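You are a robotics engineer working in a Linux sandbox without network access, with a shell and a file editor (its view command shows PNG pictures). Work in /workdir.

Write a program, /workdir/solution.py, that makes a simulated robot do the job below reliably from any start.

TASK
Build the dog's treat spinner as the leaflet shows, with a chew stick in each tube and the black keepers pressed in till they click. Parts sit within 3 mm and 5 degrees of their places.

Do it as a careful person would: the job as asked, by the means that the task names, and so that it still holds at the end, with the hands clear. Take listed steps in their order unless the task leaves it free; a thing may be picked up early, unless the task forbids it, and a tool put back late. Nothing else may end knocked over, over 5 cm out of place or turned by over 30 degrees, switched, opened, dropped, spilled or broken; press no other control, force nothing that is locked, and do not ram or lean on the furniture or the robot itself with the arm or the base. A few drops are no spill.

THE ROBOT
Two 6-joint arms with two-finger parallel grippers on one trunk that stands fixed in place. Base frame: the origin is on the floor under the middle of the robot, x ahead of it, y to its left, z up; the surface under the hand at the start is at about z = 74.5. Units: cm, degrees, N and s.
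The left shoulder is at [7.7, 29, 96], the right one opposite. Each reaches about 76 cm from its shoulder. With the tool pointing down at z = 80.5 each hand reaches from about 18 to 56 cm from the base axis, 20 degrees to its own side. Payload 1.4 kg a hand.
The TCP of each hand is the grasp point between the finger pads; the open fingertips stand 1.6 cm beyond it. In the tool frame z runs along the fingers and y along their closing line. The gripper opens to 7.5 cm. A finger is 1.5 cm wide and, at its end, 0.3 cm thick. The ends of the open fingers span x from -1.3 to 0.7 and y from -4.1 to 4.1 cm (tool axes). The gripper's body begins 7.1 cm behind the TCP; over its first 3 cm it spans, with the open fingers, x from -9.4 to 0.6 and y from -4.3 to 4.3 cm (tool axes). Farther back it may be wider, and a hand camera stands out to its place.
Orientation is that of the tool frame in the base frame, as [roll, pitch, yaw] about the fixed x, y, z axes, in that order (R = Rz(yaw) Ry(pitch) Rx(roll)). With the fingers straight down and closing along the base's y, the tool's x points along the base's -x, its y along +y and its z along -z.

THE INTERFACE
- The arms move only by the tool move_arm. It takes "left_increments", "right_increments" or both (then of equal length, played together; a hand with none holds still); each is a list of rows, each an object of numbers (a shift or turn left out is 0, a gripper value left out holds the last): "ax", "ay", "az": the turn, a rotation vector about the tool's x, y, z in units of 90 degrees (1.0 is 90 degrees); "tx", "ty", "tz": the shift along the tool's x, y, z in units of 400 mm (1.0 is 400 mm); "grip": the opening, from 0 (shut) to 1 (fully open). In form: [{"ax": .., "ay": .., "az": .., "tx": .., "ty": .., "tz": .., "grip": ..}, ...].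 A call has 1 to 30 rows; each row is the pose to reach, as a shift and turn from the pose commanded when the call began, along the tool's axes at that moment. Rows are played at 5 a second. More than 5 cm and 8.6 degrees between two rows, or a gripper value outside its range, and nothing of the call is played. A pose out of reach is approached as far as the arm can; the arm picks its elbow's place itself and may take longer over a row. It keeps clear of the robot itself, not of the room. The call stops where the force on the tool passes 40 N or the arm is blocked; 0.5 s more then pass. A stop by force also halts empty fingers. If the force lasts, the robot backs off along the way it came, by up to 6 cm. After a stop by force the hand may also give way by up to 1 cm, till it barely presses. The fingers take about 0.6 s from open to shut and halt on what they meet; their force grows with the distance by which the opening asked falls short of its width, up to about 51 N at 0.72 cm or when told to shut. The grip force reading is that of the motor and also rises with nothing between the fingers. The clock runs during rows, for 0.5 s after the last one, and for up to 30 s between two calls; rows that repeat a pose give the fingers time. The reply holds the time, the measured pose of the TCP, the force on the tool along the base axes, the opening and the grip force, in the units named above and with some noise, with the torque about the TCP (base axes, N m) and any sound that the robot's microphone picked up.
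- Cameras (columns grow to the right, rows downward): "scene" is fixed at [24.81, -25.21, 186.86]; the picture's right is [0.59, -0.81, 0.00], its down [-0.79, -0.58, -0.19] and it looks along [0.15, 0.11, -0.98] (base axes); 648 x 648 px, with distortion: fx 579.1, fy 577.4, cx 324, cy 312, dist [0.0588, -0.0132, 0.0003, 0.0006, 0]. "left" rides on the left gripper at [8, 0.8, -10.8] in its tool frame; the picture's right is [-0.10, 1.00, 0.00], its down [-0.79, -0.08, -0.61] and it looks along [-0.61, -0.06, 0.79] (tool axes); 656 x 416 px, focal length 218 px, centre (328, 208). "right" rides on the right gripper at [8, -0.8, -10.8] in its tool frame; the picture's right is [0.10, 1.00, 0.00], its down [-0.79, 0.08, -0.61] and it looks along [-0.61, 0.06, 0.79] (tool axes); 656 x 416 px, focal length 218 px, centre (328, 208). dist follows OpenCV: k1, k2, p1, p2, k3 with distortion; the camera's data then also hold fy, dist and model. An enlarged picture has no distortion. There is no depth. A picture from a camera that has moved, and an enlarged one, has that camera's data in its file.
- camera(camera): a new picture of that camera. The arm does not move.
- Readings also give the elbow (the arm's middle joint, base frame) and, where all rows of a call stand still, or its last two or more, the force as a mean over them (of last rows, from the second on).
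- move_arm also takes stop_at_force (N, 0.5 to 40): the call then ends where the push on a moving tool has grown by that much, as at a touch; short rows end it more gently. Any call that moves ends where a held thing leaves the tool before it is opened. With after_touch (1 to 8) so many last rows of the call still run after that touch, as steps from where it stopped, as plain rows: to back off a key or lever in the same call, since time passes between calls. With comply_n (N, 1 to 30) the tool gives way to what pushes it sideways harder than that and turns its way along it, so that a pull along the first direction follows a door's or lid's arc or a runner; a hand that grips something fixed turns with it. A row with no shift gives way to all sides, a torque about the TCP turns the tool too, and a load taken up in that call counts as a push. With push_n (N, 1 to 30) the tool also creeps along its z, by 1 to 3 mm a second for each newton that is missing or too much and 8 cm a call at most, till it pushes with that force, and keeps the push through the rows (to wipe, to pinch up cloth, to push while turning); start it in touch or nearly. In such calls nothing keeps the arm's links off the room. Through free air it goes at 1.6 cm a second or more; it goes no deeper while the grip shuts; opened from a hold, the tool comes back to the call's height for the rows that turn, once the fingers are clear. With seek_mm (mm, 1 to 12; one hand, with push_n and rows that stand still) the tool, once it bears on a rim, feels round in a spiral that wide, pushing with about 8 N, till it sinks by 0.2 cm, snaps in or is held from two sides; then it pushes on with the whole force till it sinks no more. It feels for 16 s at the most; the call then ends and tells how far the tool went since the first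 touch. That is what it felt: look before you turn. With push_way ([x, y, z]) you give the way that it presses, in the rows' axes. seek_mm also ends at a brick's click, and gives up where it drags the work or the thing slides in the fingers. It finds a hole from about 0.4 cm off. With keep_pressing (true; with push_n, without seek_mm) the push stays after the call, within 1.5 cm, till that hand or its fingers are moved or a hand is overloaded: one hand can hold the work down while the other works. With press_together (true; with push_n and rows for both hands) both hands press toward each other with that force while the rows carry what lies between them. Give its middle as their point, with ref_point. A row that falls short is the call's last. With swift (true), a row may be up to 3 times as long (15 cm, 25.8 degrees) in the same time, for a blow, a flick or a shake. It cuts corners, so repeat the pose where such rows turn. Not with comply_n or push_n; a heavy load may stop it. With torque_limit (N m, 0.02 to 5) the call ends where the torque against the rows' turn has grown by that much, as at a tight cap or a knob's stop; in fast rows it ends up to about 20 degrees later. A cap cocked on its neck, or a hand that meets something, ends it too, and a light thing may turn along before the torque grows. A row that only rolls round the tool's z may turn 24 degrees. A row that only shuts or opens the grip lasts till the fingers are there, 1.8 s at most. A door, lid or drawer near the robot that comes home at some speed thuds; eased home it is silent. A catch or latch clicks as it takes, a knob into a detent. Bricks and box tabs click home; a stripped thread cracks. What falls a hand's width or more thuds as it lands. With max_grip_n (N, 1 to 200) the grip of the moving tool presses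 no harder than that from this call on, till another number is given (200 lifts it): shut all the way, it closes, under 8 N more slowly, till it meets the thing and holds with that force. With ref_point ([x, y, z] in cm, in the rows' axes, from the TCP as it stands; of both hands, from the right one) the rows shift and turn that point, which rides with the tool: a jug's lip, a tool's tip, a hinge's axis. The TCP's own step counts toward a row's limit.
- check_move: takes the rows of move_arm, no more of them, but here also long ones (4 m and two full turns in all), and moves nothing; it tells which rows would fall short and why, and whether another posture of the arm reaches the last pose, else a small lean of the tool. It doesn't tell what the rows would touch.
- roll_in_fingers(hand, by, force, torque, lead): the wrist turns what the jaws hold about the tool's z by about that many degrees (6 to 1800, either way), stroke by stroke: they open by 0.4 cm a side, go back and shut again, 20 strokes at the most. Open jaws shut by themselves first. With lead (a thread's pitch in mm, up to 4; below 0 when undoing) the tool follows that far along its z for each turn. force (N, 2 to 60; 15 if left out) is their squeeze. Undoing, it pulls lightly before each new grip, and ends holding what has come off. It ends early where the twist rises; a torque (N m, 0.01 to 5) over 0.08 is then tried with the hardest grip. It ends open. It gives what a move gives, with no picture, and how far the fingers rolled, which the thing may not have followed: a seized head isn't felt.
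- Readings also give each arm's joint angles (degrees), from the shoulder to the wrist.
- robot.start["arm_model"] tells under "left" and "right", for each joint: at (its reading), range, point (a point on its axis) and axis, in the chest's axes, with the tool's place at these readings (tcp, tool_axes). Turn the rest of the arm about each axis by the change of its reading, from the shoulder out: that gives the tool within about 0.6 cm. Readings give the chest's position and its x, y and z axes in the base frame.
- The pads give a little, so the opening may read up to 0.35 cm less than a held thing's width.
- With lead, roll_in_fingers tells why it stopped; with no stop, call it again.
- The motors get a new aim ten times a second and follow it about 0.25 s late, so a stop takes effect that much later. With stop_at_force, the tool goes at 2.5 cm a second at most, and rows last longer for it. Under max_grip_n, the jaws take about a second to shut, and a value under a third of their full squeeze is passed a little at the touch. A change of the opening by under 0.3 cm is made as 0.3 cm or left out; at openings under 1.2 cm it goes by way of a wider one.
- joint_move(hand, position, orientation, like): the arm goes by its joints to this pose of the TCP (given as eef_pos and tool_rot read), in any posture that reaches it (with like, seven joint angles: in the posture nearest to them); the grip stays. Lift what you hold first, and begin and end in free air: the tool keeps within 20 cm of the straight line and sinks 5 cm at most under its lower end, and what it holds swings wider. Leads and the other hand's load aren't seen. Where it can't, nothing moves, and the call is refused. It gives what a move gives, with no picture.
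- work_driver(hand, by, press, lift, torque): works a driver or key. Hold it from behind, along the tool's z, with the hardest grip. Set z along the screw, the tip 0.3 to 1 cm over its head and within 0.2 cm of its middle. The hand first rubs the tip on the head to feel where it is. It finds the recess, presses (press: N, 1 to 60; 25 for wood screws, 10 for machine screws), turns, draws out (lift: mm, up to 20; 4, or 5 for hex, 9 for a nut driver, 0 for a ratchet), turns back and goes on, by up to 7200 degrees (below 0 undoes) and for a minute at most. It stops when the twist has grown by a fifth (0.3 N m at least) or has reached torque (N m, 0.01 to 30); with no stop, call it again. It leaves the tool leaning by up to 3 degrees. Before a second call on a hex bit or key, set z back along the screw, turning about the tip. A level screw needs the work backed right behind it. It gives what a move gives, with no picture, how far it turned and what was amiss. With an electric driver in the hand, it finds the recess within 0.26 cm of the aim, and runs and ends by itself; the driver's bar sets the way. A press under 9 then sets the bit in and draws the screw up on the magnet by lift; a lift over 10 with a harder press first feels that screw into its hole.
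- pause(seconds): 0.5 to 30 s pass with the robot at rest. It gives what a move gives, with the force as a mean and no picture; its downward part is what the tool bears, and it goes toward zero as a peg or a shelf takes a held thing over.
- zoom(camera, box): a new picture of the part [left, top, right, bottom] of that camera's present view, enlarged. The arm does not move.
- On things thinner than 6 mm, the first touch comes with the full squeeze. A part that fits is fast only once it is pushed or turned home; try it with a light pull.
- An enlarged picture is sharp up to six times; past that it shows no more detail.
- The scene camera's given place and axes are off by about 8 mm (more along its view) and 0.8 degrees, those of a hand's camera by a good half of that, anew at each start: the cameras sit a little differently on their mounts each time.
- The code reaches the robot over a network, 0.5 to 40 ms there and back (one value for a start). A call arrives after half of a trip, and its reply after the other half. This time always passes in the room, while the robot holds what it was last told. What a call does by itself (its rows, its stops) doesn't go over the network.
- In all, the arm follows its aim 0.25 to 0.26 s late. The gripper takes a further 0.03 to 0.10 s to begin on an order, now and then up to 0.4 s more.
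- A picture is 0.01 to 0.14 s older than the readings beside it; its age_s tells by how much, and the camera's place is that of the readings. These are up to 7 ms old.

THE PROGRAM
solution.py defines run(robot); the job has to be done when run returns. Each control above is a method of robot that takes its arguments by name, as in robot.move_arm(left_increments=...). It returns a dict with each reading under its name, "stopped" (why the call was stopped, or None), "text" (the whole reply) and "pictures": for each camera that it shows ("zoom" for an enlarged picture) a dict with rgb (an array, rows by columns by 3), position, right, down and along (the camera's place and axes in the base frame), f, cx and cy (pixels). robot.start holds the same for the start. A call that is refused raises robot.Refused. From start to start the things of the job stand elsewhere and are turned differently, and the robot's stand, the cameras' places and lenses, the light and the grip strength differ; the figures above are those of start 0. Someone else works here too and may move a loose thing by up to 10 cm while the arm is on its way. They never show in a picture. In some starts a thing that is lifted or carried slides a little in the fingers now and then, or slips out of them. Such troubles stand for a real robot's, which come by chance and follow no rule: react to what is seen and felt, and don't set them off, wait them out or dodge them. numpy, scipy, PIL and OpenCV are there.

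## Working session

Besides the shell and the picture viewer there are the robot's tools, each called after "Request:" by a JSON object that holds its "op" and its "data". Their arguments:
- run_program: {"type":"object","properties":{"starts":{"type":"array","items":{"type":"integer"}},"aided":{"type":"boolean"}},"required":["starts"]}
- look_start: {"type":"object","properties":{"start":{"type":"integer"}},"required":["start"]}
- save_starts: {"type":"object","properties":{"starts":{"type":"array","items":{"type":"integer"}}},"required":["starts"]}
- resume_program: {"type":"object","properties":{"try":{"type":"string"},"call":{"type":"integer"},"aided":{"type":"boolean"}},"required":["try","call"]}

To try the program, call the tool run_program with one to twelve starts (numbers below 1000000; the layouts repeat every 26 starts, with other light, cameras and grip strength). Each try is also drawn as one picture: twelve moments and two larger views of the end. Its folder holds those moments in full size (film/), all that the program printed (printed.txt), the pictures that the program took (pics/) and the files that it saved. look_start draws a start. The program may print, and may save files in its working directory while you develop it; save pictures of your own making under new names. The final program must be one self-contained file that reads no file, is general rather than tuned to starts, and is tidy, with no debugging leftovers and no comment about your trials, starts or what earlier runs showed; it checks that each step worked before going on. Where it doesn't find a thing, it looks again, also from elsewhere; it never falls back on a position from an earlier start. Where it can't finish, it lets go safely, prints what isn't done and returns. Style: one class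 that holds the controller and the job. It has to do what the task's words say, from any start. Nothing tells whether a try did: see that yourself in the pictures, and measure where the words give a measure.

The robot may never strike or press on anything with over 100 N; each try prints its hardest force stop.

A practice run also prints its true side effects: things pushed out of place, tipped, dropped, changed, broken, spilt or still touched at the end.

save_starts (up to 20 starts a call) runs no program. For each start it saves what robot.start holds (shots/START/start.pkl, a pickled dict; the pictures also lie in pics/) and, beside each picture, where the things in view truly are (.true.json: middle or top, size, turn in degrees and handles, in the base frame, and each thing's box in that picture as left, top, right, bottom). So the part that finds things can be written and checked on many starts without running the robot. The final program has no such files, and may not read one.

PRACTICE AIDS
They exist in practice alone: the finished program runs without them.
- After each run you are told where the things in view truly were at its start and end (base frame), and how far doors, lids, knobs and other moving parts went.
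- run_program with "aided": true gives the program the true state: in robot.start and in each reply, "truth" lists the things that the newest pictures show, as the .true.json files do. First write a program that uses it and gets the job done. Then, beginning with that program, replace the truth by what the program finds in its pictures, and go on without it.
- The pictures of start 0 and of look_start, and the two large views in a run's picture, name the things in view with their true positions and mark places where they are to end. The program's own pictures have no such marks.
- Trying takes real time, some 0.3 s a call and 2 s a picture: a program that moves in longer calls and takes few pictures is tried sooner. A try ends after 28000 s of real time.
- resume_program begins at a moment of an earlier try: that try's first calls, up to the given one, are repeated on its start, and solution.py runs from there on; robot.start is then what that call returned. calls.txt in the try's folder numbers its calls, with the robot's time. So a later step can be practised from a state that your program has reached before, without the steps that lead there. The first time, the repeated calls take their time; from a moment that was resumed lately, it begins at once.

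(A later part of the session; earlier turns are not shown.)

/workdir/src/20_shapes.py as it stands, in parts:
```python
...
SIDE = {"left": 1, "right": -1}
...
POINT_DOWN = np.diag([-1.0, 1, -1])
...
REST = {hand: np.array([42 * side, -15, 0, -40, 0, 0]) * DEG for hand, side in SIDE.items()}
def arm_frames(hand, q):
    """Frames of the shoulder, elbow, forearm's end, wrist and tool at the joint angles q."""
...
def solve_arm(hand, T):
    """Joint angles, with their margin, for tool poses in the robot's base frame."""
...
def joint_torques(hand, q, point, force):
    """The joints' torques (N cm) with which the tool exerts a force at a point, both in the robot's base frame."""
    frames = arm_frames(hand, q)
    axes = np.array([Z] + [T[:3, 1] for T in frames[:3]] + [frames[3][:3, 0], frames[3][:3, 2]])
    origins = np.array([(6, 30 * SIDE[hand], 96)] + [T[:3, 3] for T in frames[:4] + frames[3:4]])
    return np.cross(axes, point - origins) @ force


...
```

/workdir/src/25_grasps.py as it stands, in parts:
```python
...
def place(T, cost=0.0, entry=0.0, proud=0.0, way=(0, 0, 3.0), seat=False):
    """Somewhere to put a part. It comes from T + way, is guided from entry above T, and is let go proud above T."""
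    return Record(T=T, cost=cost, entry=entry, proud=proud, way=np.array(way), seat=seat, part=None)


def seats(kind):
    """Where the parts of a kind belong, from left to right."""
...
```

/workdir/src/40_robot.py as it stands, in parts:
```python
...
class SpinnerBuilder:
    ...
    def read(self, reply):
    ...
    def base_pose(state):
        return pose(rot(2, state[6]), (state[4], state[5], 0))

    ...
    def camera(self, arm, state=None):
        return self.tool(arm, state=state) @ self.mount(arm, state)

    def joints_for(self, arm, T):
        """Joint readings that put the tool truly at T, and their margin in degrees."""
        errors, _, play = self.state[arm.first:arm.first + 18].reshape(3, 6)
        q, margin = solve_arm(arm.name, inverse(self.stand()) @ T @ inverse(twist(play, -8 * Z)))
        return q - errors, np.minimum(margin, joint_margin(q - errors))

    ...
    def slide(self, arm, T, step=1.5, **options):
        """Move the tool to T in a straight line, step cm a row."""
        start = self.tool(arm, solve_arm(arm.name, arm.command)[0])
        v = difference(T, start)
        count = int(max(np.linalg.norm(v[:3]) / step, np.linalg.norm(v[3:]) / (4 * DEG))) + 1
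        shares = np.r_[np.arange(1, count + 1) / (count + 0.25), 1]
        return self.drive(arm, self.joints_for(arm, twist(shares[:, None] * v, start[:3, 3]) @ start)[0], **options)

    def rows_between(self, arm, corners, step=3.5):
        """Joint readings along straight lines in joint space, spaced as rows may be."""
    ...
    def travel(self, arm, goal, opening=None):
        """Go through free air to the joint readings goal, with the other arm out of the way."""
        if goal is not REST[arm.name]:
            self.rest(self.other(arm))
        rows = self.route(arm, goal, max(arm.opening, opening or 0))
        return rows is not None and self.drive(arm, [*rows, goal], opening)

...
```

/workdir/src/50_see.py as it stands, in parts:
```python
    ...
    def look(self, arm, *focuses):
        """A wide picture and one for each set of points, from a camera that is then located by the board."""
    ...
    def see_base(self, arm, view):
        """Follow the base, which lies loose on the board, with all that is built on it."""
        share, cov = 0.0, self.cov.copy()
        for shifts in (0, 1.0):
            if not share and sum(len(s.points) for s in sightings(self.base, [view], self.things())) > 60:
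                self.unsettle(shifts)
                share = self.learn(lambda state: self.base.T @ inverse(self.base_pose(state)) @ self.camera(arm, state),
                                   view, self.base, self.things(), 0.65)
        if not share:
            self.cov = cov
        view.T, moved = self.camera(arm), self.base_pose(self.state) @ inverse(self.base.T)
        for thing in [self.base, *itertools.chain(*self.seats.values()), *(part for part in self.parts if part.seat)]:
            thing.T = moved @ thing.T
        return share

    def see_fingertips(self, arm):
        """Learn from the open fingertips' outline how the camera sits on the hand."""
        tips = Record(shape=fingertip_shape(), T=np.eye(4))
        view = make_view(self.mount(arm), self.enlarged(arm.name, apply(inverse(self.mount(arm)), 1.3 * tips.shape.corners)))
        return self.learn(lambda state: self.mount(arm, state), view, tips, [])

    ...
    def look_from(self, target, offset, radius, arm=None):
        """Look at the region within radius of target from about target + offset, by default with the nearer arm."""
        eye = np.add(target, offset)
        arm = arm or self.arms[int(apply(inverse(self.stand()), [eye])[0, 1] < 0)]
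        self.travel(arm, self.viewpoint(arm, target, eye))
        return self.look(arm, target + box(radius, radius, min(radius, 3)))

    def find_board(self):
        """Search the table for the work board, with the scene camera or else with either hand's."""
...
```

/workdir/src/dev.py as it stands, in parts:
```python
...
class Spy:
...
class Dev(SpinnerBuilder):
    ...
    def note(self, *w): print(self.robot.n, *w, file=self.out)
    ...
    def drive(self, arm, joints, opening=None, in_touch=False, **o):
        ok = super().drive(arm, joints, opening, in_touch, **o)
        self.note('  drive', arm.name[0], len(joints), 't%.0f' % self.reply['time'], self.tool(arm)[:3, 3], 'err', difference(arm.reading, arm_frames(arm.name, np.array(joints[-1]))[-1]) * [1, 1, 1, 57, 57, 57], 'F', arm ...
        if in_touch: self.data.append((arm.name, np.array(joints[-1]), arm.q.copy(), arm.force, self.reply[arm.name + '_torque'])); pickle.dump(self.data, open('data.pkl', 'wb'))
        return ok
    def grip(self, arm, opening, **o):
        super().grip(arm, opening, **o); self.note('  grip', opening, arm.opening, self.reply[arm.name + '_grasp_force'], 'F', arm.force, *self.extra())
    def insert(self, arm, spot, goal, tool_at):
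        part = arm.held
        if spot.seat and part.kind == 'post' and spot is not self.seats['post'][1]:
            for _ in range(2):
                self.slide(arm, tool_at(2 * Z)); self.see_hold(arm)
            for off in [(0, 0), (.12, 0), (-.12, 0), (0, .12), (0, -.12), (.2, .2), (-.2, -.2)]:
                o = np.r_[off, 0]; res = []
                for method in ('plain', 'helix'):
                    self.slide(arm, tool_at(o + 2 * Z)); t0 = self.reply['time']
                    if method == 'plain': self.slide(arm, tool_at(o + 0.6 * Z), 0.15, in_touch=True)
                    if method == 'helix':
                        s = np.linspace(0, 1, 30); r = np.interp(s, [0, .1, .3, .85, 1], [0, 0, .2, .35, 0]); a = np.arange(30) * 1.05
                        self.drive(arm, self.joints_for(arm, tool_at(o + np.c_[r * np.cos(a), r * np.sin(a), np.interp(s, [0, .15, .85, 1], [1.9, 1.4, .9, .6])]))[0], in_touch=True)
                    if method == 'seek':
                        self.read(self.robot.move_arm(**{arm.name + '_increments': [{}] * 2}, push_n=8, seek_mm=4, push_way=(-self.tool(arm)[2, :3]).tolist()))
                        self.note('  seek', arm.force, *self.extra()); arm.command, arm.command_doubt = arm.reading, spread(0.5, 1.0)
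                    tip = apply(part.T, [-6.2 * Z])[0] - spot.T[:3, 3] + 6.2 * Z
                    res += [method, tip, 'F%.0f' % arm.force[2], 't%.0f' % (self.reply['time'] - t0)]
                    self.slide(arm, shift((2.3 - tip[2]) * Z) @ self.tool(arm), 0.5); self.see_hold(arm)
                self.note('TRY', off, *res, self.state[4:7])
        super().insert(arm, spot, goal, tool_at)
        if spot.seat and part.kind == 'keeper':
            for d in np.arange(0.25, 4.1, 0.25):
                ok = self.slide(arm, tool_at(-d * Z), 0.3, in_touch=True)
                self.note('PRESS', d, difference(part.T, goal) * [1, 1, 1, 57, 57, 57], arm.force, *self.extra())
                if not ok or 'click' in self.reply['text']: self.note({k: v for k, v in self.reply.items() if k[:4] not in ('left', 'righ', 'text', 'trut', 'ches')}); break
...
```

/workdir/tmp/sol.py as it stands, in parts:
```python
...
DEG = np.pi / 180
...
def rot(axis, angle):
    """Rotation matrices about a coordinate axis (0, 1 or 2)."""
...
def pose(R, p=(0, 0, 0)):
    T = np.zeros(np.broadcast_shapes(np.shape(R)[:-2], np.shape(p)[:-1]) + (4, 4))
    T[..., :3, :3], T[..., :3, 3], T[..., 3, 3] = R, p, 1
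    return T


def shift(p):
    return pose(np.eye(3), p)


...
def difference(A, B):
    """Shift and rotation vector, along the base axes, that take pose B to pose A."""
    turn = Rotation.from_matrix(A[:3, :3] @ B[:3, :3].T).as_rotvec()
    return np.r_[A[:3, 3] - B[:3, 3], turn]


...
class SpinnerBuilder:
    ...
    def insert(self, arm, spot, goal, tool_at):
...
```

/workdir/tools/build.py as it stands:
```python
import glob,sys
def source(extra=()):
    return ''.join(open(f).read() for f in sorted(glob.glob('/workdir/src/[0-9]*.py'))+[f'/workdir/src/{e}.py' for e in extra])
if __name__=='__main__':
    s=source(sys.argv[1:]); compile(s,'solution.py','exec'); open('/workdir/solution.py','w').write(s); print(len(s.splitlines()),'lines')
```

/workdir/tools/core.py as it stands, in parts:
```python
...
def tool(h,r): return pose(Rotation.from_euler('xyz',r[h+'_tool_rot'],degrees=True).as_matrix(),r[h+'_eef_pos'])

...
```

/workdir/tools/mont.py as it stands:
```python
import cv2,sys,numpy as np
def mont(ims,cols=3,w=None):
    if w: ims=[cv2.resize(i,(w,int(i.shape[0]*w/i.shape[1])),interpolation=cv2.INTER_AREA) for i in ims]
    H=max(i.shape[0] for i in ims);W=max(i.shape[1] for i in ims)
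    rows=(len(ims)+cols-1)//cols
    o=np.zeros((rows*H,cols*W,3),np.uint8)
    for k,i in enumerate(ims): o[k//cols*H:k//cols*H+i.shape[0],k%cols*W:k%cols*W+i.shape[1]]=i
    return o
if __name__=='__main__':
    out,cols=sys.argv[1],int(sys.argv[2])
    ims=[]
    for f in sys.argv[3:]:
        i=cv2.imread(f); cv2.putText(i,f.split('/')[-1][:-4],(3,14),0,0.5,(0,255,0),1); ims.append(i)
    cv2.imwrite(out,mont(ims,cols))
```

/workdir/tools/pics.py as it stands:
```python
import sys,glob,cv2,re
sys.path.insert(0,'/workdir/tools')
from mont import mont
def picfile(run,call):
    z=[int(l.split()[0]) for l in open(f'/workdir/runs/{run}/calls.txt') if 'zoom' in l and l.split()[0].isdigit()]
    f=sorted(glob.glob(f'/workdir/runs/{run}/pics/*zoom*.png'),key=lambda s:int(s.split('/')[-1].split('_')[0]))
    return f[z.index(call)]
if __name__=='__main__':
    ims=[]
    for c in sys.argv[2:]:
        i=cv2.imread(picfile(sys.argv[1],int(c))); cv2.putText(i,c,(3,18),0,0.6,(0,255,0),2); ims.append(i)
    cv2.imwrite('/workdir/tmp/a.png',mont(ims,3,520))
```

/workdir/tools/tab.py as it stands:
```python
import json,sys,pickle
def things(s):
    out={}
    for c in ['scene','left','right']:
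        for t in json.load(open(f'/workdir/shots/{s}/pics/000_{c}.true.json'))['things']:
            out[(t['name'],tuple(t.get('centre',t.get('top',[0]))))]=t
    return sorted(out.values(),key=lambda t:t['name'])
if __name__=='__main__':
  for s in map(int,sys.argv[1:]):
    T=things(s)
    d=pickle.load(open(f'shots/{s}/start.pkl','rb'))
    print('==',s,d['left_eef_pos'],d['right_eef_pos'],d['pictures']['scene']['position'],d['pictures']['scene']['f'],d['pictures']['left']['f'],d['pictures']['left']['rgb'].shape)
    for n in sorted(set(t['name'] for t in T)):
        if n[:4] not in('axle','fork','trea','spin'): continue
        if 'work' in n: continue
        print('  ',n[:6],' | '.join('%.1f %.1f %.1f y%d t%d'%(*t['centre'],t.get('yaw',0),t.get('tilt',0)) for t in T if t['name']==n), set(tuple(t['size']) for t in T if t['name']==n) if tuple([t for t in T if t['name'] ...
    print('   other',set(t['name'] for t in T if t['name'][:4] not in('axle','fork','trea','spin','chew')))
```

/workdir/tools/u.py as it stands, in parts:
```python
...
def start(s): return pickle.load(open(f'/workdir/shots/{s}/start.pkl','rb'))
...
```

```bash
cd /workdir && sed -n '/PLAN/,$p' runs/012_start18/log.txt | cut -c1-170 | head -90
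```

```text
33 PLAN post 3 left 4.1 4.0 [-0.29 35.48  6.13] z [ 0.84 -0.19 -0.5 ] x [-0.49  0.11 -0.86] [[0. 0. 0.]]
34   drive r 18 t62 [-19.01 -50.49  40.69] err [-0.03 -0.02 -0.08  0.44  0.14 -0.07] F [ 0.4  0.  -0.7] 
35   drive l 30 t68 [-1.1  35.67 10.23] err [ 0.03 -0.    0.1  -0.12  0.25  0.21] F [ 0.5 -0.3  0.5] 
37 track post 0.92 [ 0.03  0.02  0.05 -0.04 -0.3   0.13]
38   grip 6.0 5.99 0.1 F [-0.7  0.   0.5] 
39   drive l 2 t71 [-1.05 35.66 10.21] err [ 0.05 -0.03  0.04  0.18  0.26  0.15] F [ 0.2 -0.6  0.6] 
40   drive l 4 t73 [-1.15 35.61  6.68] err [-0.05 -0.07  0.    0.23  0.25  0.13] F [-0.5  0.8  0.5] 
41   grip 0 3.92 50.1 F [ 0.1 -0.3  2. ] 
42   drive l 4 t75 [-1.26 35.57  9.93] err [-0.17 -0.12 -0.25 -0.04  0.47  0.08] F [ 0.1 -0.5 -2. ] 
44 hold [0.88 0.87] 0.84 [-0.1   0.02  0.01 -0.03  1.55  0.41]
44 put True [ 0.   -9.29  6.8 ] [0. 0. 1.]
45   drive l 20 t80 [-0.23 -8.3  10.6 ] err [-0.14  0.1  -0.17  0.41  0.22  0.14] F [ 1.2 -0.6  0. ] 
47 hold [0.89 0.91] 0.87 [ 0.   -0.   -0.01 -0.09  0.92 -0.17]
48   drive l 2 t81 [-0.08 -8.24  9.19] err [-0.06  0.12 -0.02  0.5  -0.05  0.19] F [ 0.  -0.6  0.1] 
50 hold [0.9  0.89] 0.91 [-0.01 -0.    0.01 -0.1   0.09  0.01]
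51   drive l 2 t82 [-0.09 -8.27  9.23] err [-0.07  0.08  0.05  0.54 -0.16  0.18] F [ 1.  -0.2  0. ] 
53 hold [0.91 0.9 ] 0.91 [-0.   -0.01  0.    0.49 -0.02  0.34]
54   drive l 2 t83 [-0.15 -8.24  8.93] err [-0.14  0.11 -0.25  0.24  0.09  0.07] F [-0.5 -0.3 -1.2] 
55   drive l 10 t86 [-0.11 -8.36  8.51] err [-0.09 -0.01  0.73 -0.56  0.55 -0.39] F [-1.8  3.5  5.2] 
56   drive l 5 t87 [-0.09 -8.36  9.28] err [ 0.02  0.01 -0.2   0.08  0.1   0.02] F [ 0.4 -0.2 -1.1] 
58 hold [0.89 0.87] 0.91 [-0.    0.    0.   -0.08  0.05 -0.1 ]
59   drive l 2 t88 [ 0.04 -8.31  9.23] err [ 0.07  0.03  0.04 -0.05  0.34  0.13] F [ 2.  -0.7 -1.4] 
60   drive l 30 t95 [-0.05 -8.27  7.84] err [-0.02  0.08  0.04  0.15  0.24  0.19] F [ 2.7 -1.3 -1.2] 
61   drive l 5 t96 [-0.01 -8.24  9.49] err [ 0.05  0.04 -0.03  0.19  0.08  0.11] F [ 1.8 -2.7 -1.5] 
63 hold [0.91 0.89] 0.89 [ 0.    0.01 -0.   -0.02 -0.17 -0.15]
63 TRY (0, 0) plain [-0.16 -0.08  1.33] F5 t2 helix [-0.05  0.1   0.64] F-1 t6 [-0.    0.01  0.  ]
64   drive l 2 t97 [ 0.11 -8.39  9.29] err [ 0.02 -0.03  0.1   0.01  0.14  0.01] F [ 4.6 -1.4 -1.6] 
65   drive l 11 t100 [ 0.03 -8.34  8.47] err [-0.05  0.03  0.68 -0.56  0.51 -0.1 ] F [-2.4  4.9  6.8] 
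66   drive l 5 t102 [ 0.03 -8.32  9.37] err [ 0.    0.03 -0.13  0.1   0.02  0.  ] F [-0.5 -0.5 -1.8] 
68 hold [0.92 0.9 ] 0.88 [ 0.   -0.   -0.   -0.19  0.16 -0.06]
69   drive l 2 t103 [ 0.12 -8.24  9.25] err [ 0.03  0.11  0.07 -0.04  0.17  0.25] F [-0.5  0.4 -0.1] 
70   drive l 30 t109 [ 0.18 -8.69  8.63] err [ 0.09 -0.31  0.84 -1.24 -0.76 -0.64] F [-2.8  2.4  3.5] 
71   drive l 5 t111 [ 0.16 -8.66  9.4 ] err [-0.02  0.04 -0.09  0.19  0.11  0.12] F [ 3.5 -0.7 -0.8] 
73 hold [0.91 0.92] 0.88 [-0.    0.    0.   -0.13 -0.03 -0.07]
73 TRY (0.12, 0) plain [ 0.01 -0.04  1.28] F7 t3 helix [ 0.29 -0.47  1.46] F4 t6 [-0.01  0.02  0.  ]
74   drive l 2 t112 [-0.15 -8.38  9.18] err [-0.   -0.03 -0.01 -0.02 -0.    0.01] F [-2.5  1.9 -1.7] 
75   drive l 11 t114 [-0.23 -8.36  8.54] err [-0.08  0.    0.76 -0.64  0.58 -0.05] F [-3.8  5.3  6.7] 
76   drive l 5 t116 [-0.19 -8.35  9.4 ] err [ 0.04  0.02 -0.09  0.15  0.29 -0.04] F [ 0.6 -0.4 -0.6] 
78 hold [0.89 0.89] 0.91 [ 0.   -0.01 -0.    0.38  0.    0.3 ]
79   drive l 2 t117 [-0.19 -8.27  9.14] err [-0.05  0.08 -0.04 -0.02  0.25  0.08] F [ 1.8 -0.7 -0.5] 
80   drive l 30 t124 [-0.11 -8.26  8.43] err [ 0.03  0.11  0.65 -0.67  0.42  0.13] F [-3.4  5.4  5.4] 
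81   drive l 5 t125 [-0.13 -8.23  9.37] err [-0.02  0.04 -0.13  0.08  0.15  0.13] F [ 1.5 -0.8 -2. ] 
83 hold [0.93 0.88] 0.9 [ 0.    0.01 -0.   -0.09  0.1  -0.16]
83 TRY (-0.12, 0) plain [-0.27 -0.08  1.36] F7 t3 helix [-0.13  0.02  1.25] F5 t7 [-0.01  0.02  0.  ]
84   drive l 2 t126 [-0.06 -8.24  9.38] err [-0.04 -0.01  0.19 -0.1   0.25  0.06] F [-1.4  0.3 -0.1] 
85   drive l 11 t129 [-0.07 -8.32  8.5 ] err [-0.04 -0.07  0.71 -0.58  0.62 -0.14] F [-1.1  4.3  5.7] 
86   drive l 5 t130 [-0.1  -8.32  9.34] err [-0.03  0.01 -0.15  0.19  0.08  0.11] F [-0.9  0.3 -0.8] 
88 hold [0.92 0.9 ] 0.89 [-0.    0.    0.   -0.12  0.05 -0.12]
89   drive l 2 t131 [ 0.04 -8.25  9.39] err [ 0.07 -0.01  0.21 -0.16  0.2  -0.16] F [-1.1  1.5 -0.3] 
90   drive l 30 t138 [ 0.02 -8.2   7.85] err [ 0.05  0.04  0.05  0.37 -0.08  0.14] F [-2.3  1.  -0.1] 
91   drive l 5 t140 [ 0.05 -8.21  9.44] err [ 0.04  0.01 -0.07  0.1  -0.03  0.09] F [ 4.5 -2.2 -1.3] 
93 hold [0.89 0.9 ] 0.74 [-0.    0.   -0.   -0.06 -0.54 -0.11]
93 TRY (0, 0.12) plain [-0.12 -0.03  1.32] F6 t3 helix [0.06 0.21 0.65] F-0 t6 [-0.01  0.02  0.  ]
94   drive l 2 t141 [ 0.04 -8.47  9.31] err [ 0.07  0.01  0.12 -0.09 -0.23  0.01] F [-1.8  1.4 -0.2] 
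95   drive l 11 t143 [-0.02 -8.42  8.5 ] err [ 0.01  0.06  0.71 -0.57  0.3  -0.25] F [-0.8  4.5  5.9] 
96   drive l 5 t145 [-0.09 -8.43  9.28] err [-0.07 -0.   -0.22  0.27  0.22  0.14] F [-0.3 -0.2 -1.5] 
98 hold [0.9 0.9] 0.83 [ 0.   -0.   -0.   -0.05  0.06  0.02]
99   drive l 2 t146 [-0.02 -8.5   9.24] err [ 0.   -0.02  0.05  0.1   0.09  0.09] F [-0.9  0.5 -0.9] 
100   drive l 30 t152 [ 0.09 -8.88  8.61] err [ 0.11 -0.38  0.81 -1.3  -0.95 -0.62] F [-1.8  1.4  4.2] 
101   drive l 5 t154 [ 0.02 -8.94  9.37] err [-0.06 -0.05 -0.11  0.38  0.25  0.05] F [-1.3  0.5 -1.1] 
103 hold [0.91 0.91] 0.91 [ 0.   -0.01 -0.    0.4   0.44  0.33]
103 TRY (0, -0.12) plain [-0.03 -0.13  1.31] F6 t3 helix [ 0.21 -0.66  1.44] F4 t6 [-0.01  0.02  0.  ]
104   drive l 2 t155 [ 0.09 -8.21  9.11] err [-0.09 -0.04 -0.07  0.04 -0.21 -0.37] F [ 2.  -1.5 -0.9] 
105   drive l 11 t158 [ 0.22 -8.48  8.61] err [ 0.04 -0.3   0.83 -1.1  -0.14 -0.33] F [-2.1  2.2  4.8] 
106   drive l 5 t159 [ 0.26 -8.5   9.3 ] err [ 0.04 -0.01 -0.17  0.25  0.38  0.08] F [ 2.7 -2.4 -1.8] 
108 hold [0.9  0.89] 0.9 [-0.    0.01  0.01 -0.1   0.04 -0.15]
109   drive l 2 t160 [ 0.09 -8.11  9.04] err [-0.09  0.03 -0.14  0.24  0.29  0.11] F [-0.3 -0.3 -1.1] 
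110   drive l 30 t167 [ 0.14 -8.12  7.94] err [-0.04  0.03  0.16  0.23  0.25  0.09] F [-5.2  2.3  0.8] 
111   drive l 5 t168 [ 0.13 -8.13  9.4 ] err [-0.01  0.01 -0.11 -0.08 -0.15 -0.03] F [ 1.1 -0.1 -2.5] 
113 hold [0.91 0.9 ] 0.9 [-0.    0.   -0.   -0.12  0.09 -0.09]
113 TRY (0.2, 0.2) plain [ 0.25 -0.24  1.45] F5 t3 helix [0.13 0.26 0.75] F1 t6 [-0.01  0.02  0.  ]
114   drive l 2 t169 [-0.35 -8.53  9.21] err [-0.14  0.01  0.03  0.32  0.15  0.06] F [ 1.8 -0.4 -0.3] 
115   drive l 11 t172 [-0.16 -8.75  8.63] err [ 0.06 -0.18  0.85 -1.03 -0.38 -0.33] F [-0.2  1.4  4.1] 
116   drive l 5 t174 [-0.17 -8.76  9.42] err [-0.01 -0.01 -0.05  0.18  0.19 -0.16] F [ 1.1  0.1 -0.7] 
118 hold [0.89 0.92] 0.91 [ 0.    0.    0.   -0.11  0.01 -0.05]
119   drive l 2 t175 [-0.25 -8.58  9.19] err [-0.03 -0.03  0.02 -0.15  0.11 -0.08] F [-0.4  0.2 -2.2] 
120   drive l 30 t181 [-0.07 -8.91  8.64] err [ 0.14 -0.33  0.85 -1.36 -0.81 -0.66] F [-3.2  2.4  2.8] 
121   drive l 5 t183 [-0.05 -8.91  9.52] err [0.03 0.01 0.04 0.19 0.06 0.11] F [ 2.  -1.1 -0.3] 
123 hold [0.89 0.92] 0.91 [ 0.   -0.01 -0.    0.4  -0.02  0.28]
123 TRY (-0.2, -0.2) plain [-0.1  -0.51  1.47] F4 t3 helix [ 0.03 -0.71  1.48] F3 t6 [-0.01  0.02  0.  ]
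124   drive l 2 t184 [-0.04 -8.44  9.26] err [-0.02 -0.08  0.08  0.03 -0.01 -0.21] F [ 2.3 -0.3 -1.1] 
126 hold [0.91 0.89] 0.91 [ 0.    0.01 -0.   -0.09  0.02 -0.15]
127   drive l 2 t185 [-0.02 -8.4   9.27] err [-0.01 -0.05  0.09  0.06  0.07 -0.09] F [-0.6 -1.1 -0.7] 
129 hold [0.92 0.89] 0.9 [-0.    0.    0.   -0.14  0.03 -0.08]
130   drive l 2 t186 [ 0.02 -8.39  9.34] err [ 0.03 -0.05  0.16  0.06  0.03  0.11] F [-2.3  0.9 -0.3] 
131   drive l 9 t188 [ 0.06 -8.77  8.5 ] err [ 0.07 -0.39  1.62 -2.33 -0.16 -1.16] F [-0.9  3.6  9. ] 
133 hold [0.89 0.9 ] 0.89 [ 0.   -0.    0.01 -0.22 -0.23 -0.07]
133 in [ 0.21 -0.27  1.6  -2.98 -0.23 -0.7 ]
134   drive l 3 t190 [ 0.18 -8.69  9.  ] err [-0.03 -0.07  0.27 -0.64 -0.32 -0.43] F [-1.9  0.7  0.8] 
135   grip 6.0 6.02 0.4 F [ 4.1 -1.9 -0.8] stopped in row 2 (left hand): the force on the tool passed its limit at 40 N (the readings are from after the stop); the comman
```

```bash
cd /workdir && awk '$1>=228 && $1<=256' runs/012_start0/log.txt | cut -c1-420; echo; awk '$1>=133 && $1<=142' runs/012_start18/log.txt | cut -c1-520; grep TRY runs/012_start0/log.txt | head -4; python3 tools/pics.py 012_start0 233 237 241 251 254 257
```

```text
228   drive l 2 t317 [-0.12 -1.64 14.48] err [-0.09 -0.06  0.01 -0.05  0.23 -0.32] F [-1.   0.8 -1.8] 
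230 hold [0.84 0.  ] 0.9 [ 0.    0.    0.   -0.06  0.06  0.03]
231   drive l 2 t318 [-0.09 -1.57 14.43] err [-0.07 -0.   -0.03  0.06  0.09  0.08] F [ 1.9 -1.1 -1.7] 
233 hold [0.84 0.  ] 0.91 [-0.    0.   -0.01  0.01  0.07  0.04]
234   drive l 2 t320 [-0.07 -1.53 14.42] err [-0.04  0.05 -0.04  0.27  0.08  0.08] F [ 2.2 -0.5 -0.1] 
235   drive l 9 t322 [-0.12 -1.79 13.75] err [-0.11 -0.19  1.57 -1.71 -1.83 -1.52] F [-3.1  1.7  7.9] 
237 hold [0.79 0.  ] 0.92 [ 0.03 -0.02 -0.19  0.1   1.75 -0.19]
237 in [-0.02 -0.32  1.52 -0.38 -1.53 -1.56]
238   drive l 3 t323 [-0.24 -1.92 14.16] err [-0.08 -0.06  0.23 -0.14 -0.29 -0.32] F [ 1.3 -1.1 -0.1] 
239   grip 6.0 6.01 0.1 F [ 1.9 -0.3  0.3] 
240   drive l 4 t326 [-0.13 -1.82 17.52] err [ 0.01  0.03  0.09 -0.18 -0.41 -0.02] F [ 0.6 -0.1 -0.9] 
242 track post 0.0 [ 0.06 -0.07  0.    0.03 -0.02 -0.01]
242 track post 0.1 [-0.33  0.38 -0.41 -5.41 20.27  2.07]
242 rests [-0.02 -0.37  1.72 -0.57 -1.84 -1.67]
242 PLAN post 1 left 5.7 4.0 [ 3.04 39.89  0.9 ] z [ 0.6  -0.48 -0.64] x [-0.5   0.39 -0.77] [[0.  0.4 0. ]]
243   drive l 17 t332 [ 2.73 40.51  5.61] err [ 0.3   0.03  0.16 -0.5  -0.37 -0.05] F [1.4 0.2 0.1] 
245 track post 0.91 [ 0.01 -0.07 -0.03  0.02 -0.16  0.03]
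246   grip 6.0 6.0 0.0 F [ 1.3  0.8 -1.6] 
247   drive l 2 t335 [ 2.68 40.32  5.58] err [ 0.24  0.01  0.18 -0.37 -0.31 -0.06] F [ 1.1  0.5 -0.2] 
248   drive l 4 t337 [ 2.46 40.26  2.  ] err [ 0.03 -0.07  0.11 -0.41 -0.1  -0.09] F [-1.4 -0.7  0.7] 
249   grip 0 3.9 51.2 F [0.1 1.  1. ] 
250   drive l 4 t339 [ 2.36 40.3   5.14] err [-0.07 -0.02 -0.26 -0.19  0.01  0.08] F [-0.6  0.4 -1.5] 
252 hold [0.75 0.  ] 0.86 [ 0.2   0.01 -0.01 -0.41  0.81  0.05]
252 put True [-0.02  3.99  6.8 ] [0. 0. 1.]
253   drive l 26 t346 [ 0.11 20.4  24.41] err [ 0.12 -0.3  -1.03  4.58 -0.44  0.34] F [ 1.1 -0.6  0.6] 
255 hold [0.69 0.  ] 0.91 [ 0.01  0.01 -0.    0.23  0.   -0.17]
256   drive l 16 t351 [-0.26  9.72  7.92] err [ 0.    1.1  -1.31  3.23 -0.09 -0.25] F [-3.7  6.2  6. ] 

133 hold [0.89 0.9 ] 0.89 [ 0.   -0.    0.01 -0.22 -0.23 -0.07]
133 in [ 0.21 -0.27  1.6  -2.98 -0.23 -0.7 ]
134   drive l 3 t190 [ 0.18 -8.69  9.  ] err [-0.03 -0.07  0.27 -0.64 -0.32 -0.43] F [-1.9  0.7  0.8] 
135   grip 6.0 6.02 0.4 F [ 4.1 -1.9 -0.8] stopped in row 2 (left hand): the force on the tool passed its limit at 40 N (the readings are from after the stop); the commanded pose is now the measured one stops so far: 1, the hardest at 40 N stopped in row 2 (left hand): the force on the tool passed its limit at 40 N (the readings are from after the stop); the commanded pose is now the measured one
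136   drive l 4 t192 [ 0.23 -8.67 12.33] err [ 0.03 -0.04  0.12 -0.63 -0.35 -0.24] F [ 0.3  0.5 -0.7]  stops so far: 1, the hardest at 40 N
138 track post 0.09 [-0.22  0.32 -0.03  0.29  0.59  0.79]
138 track post 0.19 [ 0.54 -0.69 -0.43  1.41  1.55  0.1 ]
138 rests [ 0.34 -0.37  2.07 -3.97 -1.09 -0.86]
138 PLAN post 2 left 4.2 1.8 [-11.88  14.65   2.59] z [ 0.24 -0.07 -0.97] x [0.53 0.84 0.07] [[-1.  0.  3.]]
139   drive l 18 t199 [-14.45  12.33   6.14] err [ 0.04 -0.03 -0.04 -1.09 -0.3  -0.06] F [-0.1  0.8  0.2]  stops so far: 1, the hardest at 40 N
141 track post 0.08 [-0.08  0.02 -0.    0.04 -0.04  0.35]
141 track post 0.49 [-0.39  0.32  0.88 11.96 -5.89  0.52]
141 LOST post
141 Traceback (most recent call last):
62 TRY (0, 0) plain [0.25 0.1  0.99] F1 t3 helix [ 0.19 -0.08  0.97] F0 t6 [-0.   -0.01 -0.  ]
72 TRY (0.12, 0) plain [0.26 0.01 0.88] F0 t3 helix [ 0.24 -0.07  0.72] F-1 t6 [-0.01 -0.01 -0.  ]
82 TRY (-0.12, 0) plain [0.18 0.05 0.88] F0 t3 helix [0.14 0.04 0.95] F0 t7 [-0.01 -0.02 -0.  ]
92 TRY (0, 0.12) plain [0.19 0.14 0.98] F-0 t3 helix [ 0.16 -0.    0.85] F-2 t6 [-0.02 -0.02 -0.  ]
```

View /workdir/tmp/a.png

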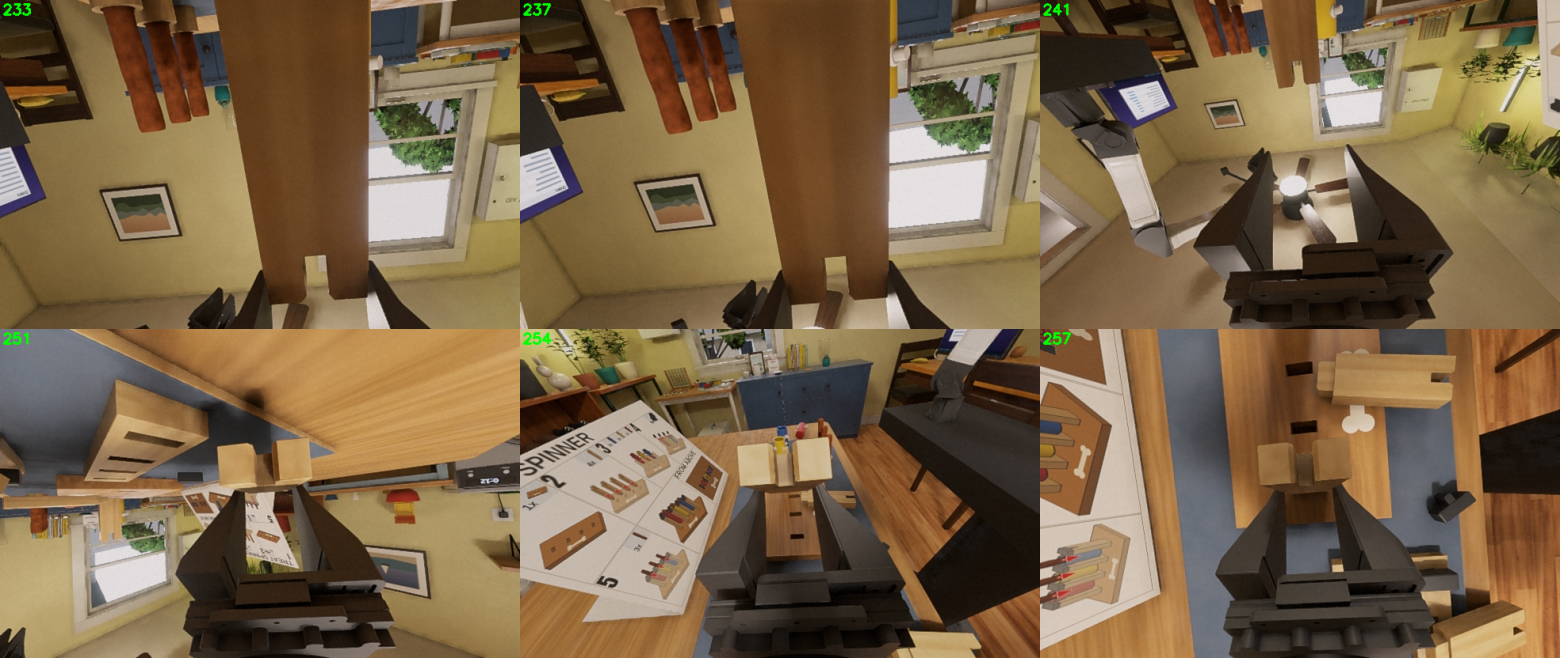

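```bash
cd /workdir && cat > tmp/k.py <<'E'
import sys; sys.path.insert(0,'tools')
from core import *
np.set_printoptions(precision=2,suppress=True,linewidth=200)
D=[]
for r in ('012_start0','012_start18'):
    d=pickle.load(open(f'runs/{r}/data.pkl','rb')); D+=d[:30]
dq=[];tau=[]
for name,qc,q,F,M in D:
    fr=arm_frames(name,q); axes=np.array([Z]+[T[:3,1] for T in fr[:3]]+[fr[3][:3,0],fr[3][:3,2]])
    t=joint_torques(name,q,fr[-1][:3,3],F)+axes@np.array(M)*100
    dq.append((q-qc)/DEG); tau.append(t)
dq=np.array(dq);tau=np.array(tau)
for j in range(6):
    A=np.c_[tau[:,j],np.ones(len(dq))]; c=np.linalg.lstsq(A,dq[:,j],rcond=None)[0]
    print(j,'K Nm/rad',1/c[0]/100/DEG,'off',c[1],'resid',(dq[:,j]-A@c).std(),'range',dq[:,j].min(),dq[:,j].max())
print(np.c_[dq,tau][::3])
E
python3 tmp/k.py; cat tools/u.py | head -40; python3 -c "
import json,glob
d=json.load(open(sorted(glob.glob('/workdir/shots/0/pics/*scene*.true.json'))[0])); print(d if isinstance(d,dict) and 0 else str(d)[:1200])"
```

```text
0 K Nm/rad 564.204850251196 off 0.03451447776725899 resid 0.06734613967213347 range -0.1439106338254536 0.26960304775081617
1 K Nm/rad 417.43927169638846 off -0.20437419358142397 resid 0.11983006982857189 range -0.8012045814606011 0.13915757671830223
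2 K Nm/rad 432.8242174001899 off -0.04100819514469956 resid 0.18300023835753623 range -0.6482252557774965 0.40328130365711196
3 K Nm/rad 55.97470278189533 off -0.3154906960796144 resid 0.5542575789238355 range -1.875088037738225 0.9395371981848468
4 K Nm/rad 76.39859289759826 off -0.33052243389022057 resid 0.3939316671384745 range -2.3179414822163085 0.36910434305613193
5 K Nm/rad 38.724767672615066 off 0.0830480588958945 resid 0.24192174843113112 range -0.24290715173420607 0.8770409375798276
[[   0.1    -0.33   -0.27    0.1    -0.31   -0.16  -20.04  -47.99  -43.21  -25.     -8.04    2.52]
 [  -0.06   -0.06   -0.02   -0.18   -0.07    0.22  -20.54   62.75   72.45   37.2    -8.78    8.64]
 [   0.07   -0.41    0.06   -0.27   -0.33   -0.05   12.51   -0.45  -13.03   -7.56    2.13    1.16]
 [   0.05   -0.28   -0.09   -0.14   -0.41   -0.08  -29.29  -22.07  -21.92  -12.26  -14.2     3.76]
 [   0.07   -0.31   -0.2    -0.61   -0.52   -0.04   14.64  -73.76  -90.31  -47.22    4.53    0.47]
 [   0.02    0.14    0.05   -0.32   -0.13    0.    -10.48  -41.03  -32.62  -18.1    -4.73    0.5 ]
 [  -0.     -0.38   -0.32   -0.52   -0.83    0.52  -15.64 -197.88  -66.04  -18.19  -57.27   16.48]
 [  -0.11   -0.33    0.4     0.1     0.22    0.09  -32.37  -27.82   26.89    8.24  -36.33    9.32]
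 [   0.05   -0.3    -0.1    -1.56   -0.57    0.88   26.32 -196.11  -58.53  -22.24  -48.56   17.29]
 [   0.04   -0.53    0.02   -1.12   -0.35    0.03  -51.94 -130.24  -35.07  -21.34  -45.01    6.23]
 [   0.15   -0.52   -0.43    0.94   -0.93    0.26   85.47 -249.45  -86.2     2.72  -34.7    10.72]
 [  -0.02   -0.47   -0.14   -0.74   -0.92    0.07   -2.05 -152.49  -23.22   23.74  -48.73   20.75]
 [   0.1    -0.44   -0.49    0.64   -0.74    0.67  152.03 -277.37 -105.55   -3.25  -21.39   10.93]
 [  -0.08   -0.44   -0.07   -1.06   -0.82    0.09  -14.42 -207.66  -81.92   -5.2   -52.05   13.92]
 [   0.05   -0.67    0.07   -0.55   -0.75    0.38   55.06 -215.53 -111.6   -25.42  -21.43    6.11]
 [   0.04   -0.22    0.27   -0.63   -0.61   -0.04  -46.29  -25.35   20.35   18.76  -31.57    8.41]]
import json,pickle,cv2,numpy as np,sys
sys.path.insert(0,'/workdir/tools')
from tab import things
from mont import mont
np.set_printoptions(precision=2,suppress=True,linewidth=170)
def start(s): return pickle.load(open(f'/workdir/shots/{s}/start.pkl','rb'))
def loadpic(f):
    p=json.load(open(f[:-4]+'.json')); p={k:(np.array(v) if isinstance(v,list) else v) for k,v in p.items()}
    p['rgb']=cv2.imread(f)[:,:,::-1].copy(); return p
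def proj(p,X):
    R=np.array([p['right'],p['down'],p['along']]); c=(X-p['position'])@R.T
    x,y=c[...,0]/c[...,2],c[...,1]/c[...,2]
    if 'dist' in p:
        k1,k2,p1,p2,k3=p['dist'][:5] if len(p['dist'])>4 else list(p['dist'])+[0]; r=x*x+y*y; d=1+k1*r+k2*r*r+k3*r**3
        x,y=x*d+2*p1*x*y+p2*(r+2*x*x),y*d+p1*(r+2*y*y)+2*p2*x*y
    return np.stack([p['f']*x+p['cx'],p.get('fy',p['f'])*y+p['cy']],-1)
def warp(p,X):
    uv=proj(p,X).astype(np.float32)-0.5
    return cv2.remap(p['rgb'],uv[...,0],uv[...,1],cv2.INTER_CUBIC)
def ortho(p,x0,x1,y0,y1,z,s):
    xs=np.arange(x1,x0,-1/s);ys=np.arange(y1,y0,-1/s)
    X=np.stack(np.broadcast_arrays(xs[:,None],ys[None,:],z),-1)
    return warp(p,X)
def centre(s):
    T=things(s); c=[t['centre'] for t in T if t['name']=='chew stick']
    return np.array([c[0][0]+12.5,max(k[1] for k in c)+21])
def save(n,im): cv2.imwrite(f'/workdir/tmp/{n}.png',im[:,:,::-1])
def plane(p,O,U,V,u0,u1,v0,v1,s,grid=1):
    us=np.arange(u0,u1,1/s);vs=np.arange(v1,v0,-1/s)
    im=warp(p,np.array(O)+us[None,:,None]*np.array(U)+vs[:,None,None]*np.array(V)).copy()
    ov=im.copy()
    for u in np.arange(np.ceil(u0/grid)*grid,u1,grid):
        x=int(round((u-u0)*s)); cv2.line(ov,(x,0),(x,9999),(0,255,255),1); cv2.putText(im,'%g'%u,(x+1,12),0,0.4,(255,255,255),1);cv2.putText(ov,'%g'%u,(x+1,12),0,0.4,(255,255,255),1)
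    for v in np.arange(np.ceil(v0/grid)*grid,v1,grid):
        y=int(round((v1-v)*s)); cv2.line(ov,(0,y),(9999,y),(0,255,255),1); cv2.putText(im,'%g'%v,(1,y-1),0,0.4,(255,255,255),1);cv2.putText(ov,'%g'%v,(1,y-1),0,0.4,(255,255,255),1)
    return cv2.addWeighted(im,0.75,ov,0.25,0)
{'time_s': 0.0, 'things': [{'name': 'forked post', 'centre': [54.1, 8.8, 81.5], 'size': [1.8, 4.0, 12.4], 'yaw': 98.0, 'tilt': 0, 'foot_top_z': [75.3, 87.7], 'box': [253, 173, 277, 216]}, {'name': 'forked post', 'centre': [34.3, 20.0, 76.7], 'size': [1.8, 4.0, 12.4], 'yaw': 0.0, 'tilt': 108, 'foot_top_z': [74.0, 79.5], 'box': [137, 234, 180, 283]}, {'name': 'forked post', 'centre': [51.4, 21.4, 76.2], 'size': [1.8, 4.0, 12.4], 'yaw': 82.0, 'tilt': 90, 'foot_top_z': [75.3, 77.1], 'box': [196, 158, 239, 207]}, {'name': 'forked post', 'centre': [53.7, 32.4, 76.2], 'size': [1.8, 4.0, 12.4], 'yaw': -122.0, 'tilt': 90, 'foot_top_z': [75.3, 77.1], 'box': [142, 128, 207, 159]}, {'name': 'treat tube', 'centre': [44.7, -54.8, 76.4], 'size': [6.0, 3.8, 9.5], 'yaw': -13.0, 'tilt': 90, 'foot_top_z': [73.5, 79.3], 'box': [486, 409, 538, 461]}, {'name': 'chew stick', 'centre': [38.2, -28.5, 80.1], 'size': [2.0, 2.0, 9.6], 'yaw': -90.0, 'tilt': 0, 'foot_top_z': [75.3, 84.9], 'box': [370, 371, 385, 385]}, {'name': 'treat tube', 'centre': [53.7, -30.2, 80.0], 'size': [6.0, 3.8, 9.5], 'yaw': -141.0, 'tilt': 0, 'foot_top_z': [75.3, 84.8], 'box': [418, 298, 448, 331]}, {'name': 'chew stick', 'centre': 
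```

```bash
cd /workdir && python3 - <<'E'
import re
p='src/50_see.py'; s=open(p).read()
old=s[s.index("        view.T, moved = self.camera(arm)"):s.index("        return share\n\n    def see_fingertips")]
new='''        view.T, self.base.T = self.camera(arm), self.base_pose(self.state)
        for seat in itertools.chain(*self.seats.values()):
            seat.T = self.base.T @ seat.on_base
            if seat.part:
                seat.part.T = seat.T
'''
s=s.replace(old,new); open(p,'w').write(s)
p='src/25_grasps.py'; s=open(p).read()
s=s.replace("return Record(T=T, cost=cost,","return Record(T=T, on_base=T, cost=cost,"); open(p,'w').write(s)
d=open('src/dev.py').read()
open('src/spy.py','w').write(d[:d.index("    def insert(")])
E
cat > src/exp2.py <<'E'
def run(robot):
    b = Dev(Spy(robot)); rec = []
    try:
        for arm in b.arms:
            b.drive(arm, b.rows_between(arm, [arm.q, REST[arm.name]]))
        b.find_board(); rng = np.random.default_rng(1)
        for arm in b.arms:
            s = SIDE[arm.name]
            for y, dx in ((30, 6), (15, -6), (3, 5)): b.look_from(np.array([-4, y * s, 1.]), (dx, 0, 38), 15, arm)
            b.see_fingertips(arm)
            for n in range(4):
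                while True:
                    R = rot(2, rng.uniform(0, 6.3)) @ rot(1, rng.uniform(0.1, 0.7)) @ rot(2, rng.uniform(0, 6.3)) @ POINT_DOWN
                    T = pose(R, np.array([3.5, 0, 2.2]) - R @ (0, 0, 1.6))
                    if b.joints_for(arm, T)[1] > 12 and b.joints_for(arm, shift(4 * Z) @ T)[1] > 8 and R[2, 0] > -0.1 and R[2,0] < 0.4: break
                b.travel(arm, b.joints_for(arm, shift(4 * Z) @ T)[0], 0)
                for o in [(0, 0, 0.6), (0, 0, -0.5), (0, 0, -1.2), (0, 0, -2), (.4, 0, -2), (0, .4, -2), (0, 0, -2.7), (0, 0, -1), (0, 0, 0.6)]:
                    q = b.joints_for(arm, shift(o) @ T)[0]
                    ok = b.drive(arm, list(np.linspace(solve_arm(arm.name, arm.command)[0], q, 5)[1:]) + [q] * 4, in_touch=o[2] < 0)
                    r = b.reply; st, cov = b.state.copy(), b.cov.copy(); before = b.tool(arm)
                    k = np.arange(arm.first + 12, arm.first + 18); b.cov[k, k] += (3 * b.PLAY) ** 2
                    v = b.look(arm); after = b.tool(arm); b.note(v.fit, difference(after, before) * [1, 1, 1, 57, 57, 57], b.state[4:7])
                    if o[2] < 0: b.state, b.cov = st, cov
                    if ok: rec.append((arm.name, q, arm.q.copy(), arm.force, r[arm.name + '_torque'], difference(after, before), o, r[arm.name + '_joint angles']))
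                    pickle.dump(rec, open('rec.pkl', 'wb'))
                    if not ok or np.linalg.norm(arm.force) > 28: break
                b.slide(arm, shift(4 * Z) @ T)
            b.grip(arm, 7.5)
    except BaseException:
        b.note(traceback.format_exc())
E
python3 tools/build.py spy exp2; python3 -c "
import pickle; s=pickle.load(open('/workdir/shots/0/start.pkl','rb')); print([k for k in s])"
```

```text
1441 lines
['stopped', 'text', 'time', 'left_eef_pos', 'left_tool_rot', 'left_force', 'left_torque', 'left_gripper_width', 'left_grasp_force', 'left_joint angles', 'left_elbow', 'right_eef_pos', 'right_tool_rot', 'right_force', 'right_torque', 'right_gripper_width', 'right_grasp_force', 'right_joint angles', 'right_elbow', 'chest position', 'chest axes', 'pictures', 'arm_model']
```

Request:
{"op": "run_program", "data": {"starts": [0,1]}}

```text
start 0: the program ran to its end; ended at 254 s after 187 calls; force stops 0; side effects: none; picture: runs/013_start0/film.png
truly, at the start (base frame, cm): forked post middle [54.1, 8.8, 81.5], turned 98.0 degrees; forked post middle [34.3, 20.0, 76.7], turned 0.0 degrees; forked post middle [51.4, 21.4, 76.2], turned 82.0 degrees; forked post middle [53.7, 32.4, 76.2], turned -122.0 degrees; treat tube middle [44.7, -54.8, 76.4], turned -13.0 degrees; chew stick middle [38.2, -28.5, 80.1], turned -90.0 degrees; treat tube middle [53.7, -30.2, 80.0], turned -141.0 degrees; chew stick middle [38.2, -35.5, 80.1], turned -90.0 degrees; treat tube middle [52.7, -38.9, 80.0], turned 133.0 degrees; chew stick middle [38.2, -42.5, 80.1], turned -90.0 degrees; axle keeper middle [32.9, 34.9, 75.7], turned 100.0 degrees; axle keeper middle [35.6, 5.3, 76.2], turned 93.0 degrees; axle keeper middle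 [57.5, 12.2, 76.2], turned -69.0 degrees; axle keeper middle [38.2, 13.2, 76.6], turned -90.0 degrees; spinner base middle [50.7, -7.5, 76.4], turned -90.0 degrees; spinner work board middle [50.7, -7.5, 75.9], turned -90.0 degrees
truly, at the end (base frame, cm): forked post middle [54.2, 8.8, 81.5], turned 98.0 degrees; forked post middle [34.2, 20.0, 76.7], turned 0.0 degrees; forked post middle [51.5, 21.4, 76.2], turned 82.0 degrees; forked post middle [53.8, 32.4, 76.2], turned -121.0 degrees; treat tube middle [44.7, -54.8, 76.4], turned -13.0 degrees; chew stick middle [38.3, -28.5, 80.1], turned -90.0 degrees; treat tube middle [53.8, -30.2, 80.0], turned -141.0 degrees; chew stick middle [38.3, -35.5, 80.1], turned -90.0 degrees; treat tube middle [52.8, -38.9, 80.0], turned 133.0 degrees; chew stick middle [38.3, -42.5, 80.1], turned -90.0 degrees; axle keeper middle [32.9, 35.0, 75.6], turned 101.0 degrees; axle keeper middle [35.6, 5.3, 76.2], turned 93.0 degrees; axle keeper middle [57.5, 12.2, 76.2], turned -69.0 degrees; axle keeper middle [38.3, 13.2, 76.6], turned -90.0 degrees; spinner base middle [50.8, -7.5, 76.4], turned -90.0 degrees; spinner work board middle [50.8, -7.5, 75.9], turned -90.0 degrees

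start 1: the program ran to its end; ended at 238 s after 186 calls; force stops 0; side effects: none; picture: runs/013_start1/film.png
truly, at the start (base frame, cm): forked post middle [54.8, 40.0, 76.2], turned 49.0 degrees; forked post middle [36.7, 27.3, 77.3], turned -1.0 degrees; forked post middle [35.2, -2.3, 76.2], turned -10.0 degrees; forked post middle [48.6, 19.2, 77.0], turned 92.0 degrees; treat tube middle [50.5, -38.2, 80.0], turned -172.0 degrees; chew stick middle [38.2, -18.5, 80.1], turned -90.0 degrees; treat tube middle [44.1, -22.6, 80.0], turned 97.0 degrees; chew stick middle [38.2, -25.5, 80.1], turned -90.0 degrees; treat tube middle [41.2, -45.3, 76.4], turned 166.0 degrees; chew stick middle [38.2, -32.5, 80.1], turned -90.0 degrees; axle keeper middle [34.1, 36.6, 76.2], turned 178.0 degrees; axle keeper middle [38.4, 18.4, 76.2], turned 40.0 degrees; axle keeper middle [52.3, 34.2, 76.2], turned 105.0 degrees; axle keeper middle [36.6, 45.1, 75.8], turned 90.0 degrees; spinner work board middle [50.7, 2.5, 75.9], turned -90.0 degrees; spinner base middle [50.7, 2.5, 76.4], turned -90.0 degrees
truly, at the end (base frame, cm): forked post middle [54.9, 40.0, 76.2], turned 50.0 degrees; forked post middle [36.8, 27.4, 77.3], turned -1.0 degrees; forked post middle [35.3, -2.3, 76.2], turned -10.0 degrees; forked post middle [48.6, 19.2, 77.0], turned 91.0 degrees; treat tube middle [50.5, -38.2, 80.0], turned -172.0 degrees; chew stick middle [38.2, -18.5, 80.1], turned -90.0 degrees; treat tube middle [44.1, -22.6, 80.0], turned 97.0 degrees; chew stick middle [38.2, -25.5, 80.1], turned -90.0 degrees; treat tube middle [41.2, -45.3, 76.4], turned 166.0 degrees; chew stick middle [38.2, -32.5, 80.1], turned -90.0 degrees; axle keeper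 middle [34.2, 36.6, 76.2], turned 178.0 degrees; axle keeper middle [38.4, 18.4, 76.2], turned 40.0 degrees; axle keeper middle [52.3, 34.2, 76.2], turned 105.0 degrees; axle keeper middle [36.6, 45.2, 75.7], turned 90.0 degrees; spinner base middle [50.8, 2.5, 76.4], turned -90.0 degrees; spinner work board middle [50.8, 2.5, 75.9], turned -90.0 degrees
```

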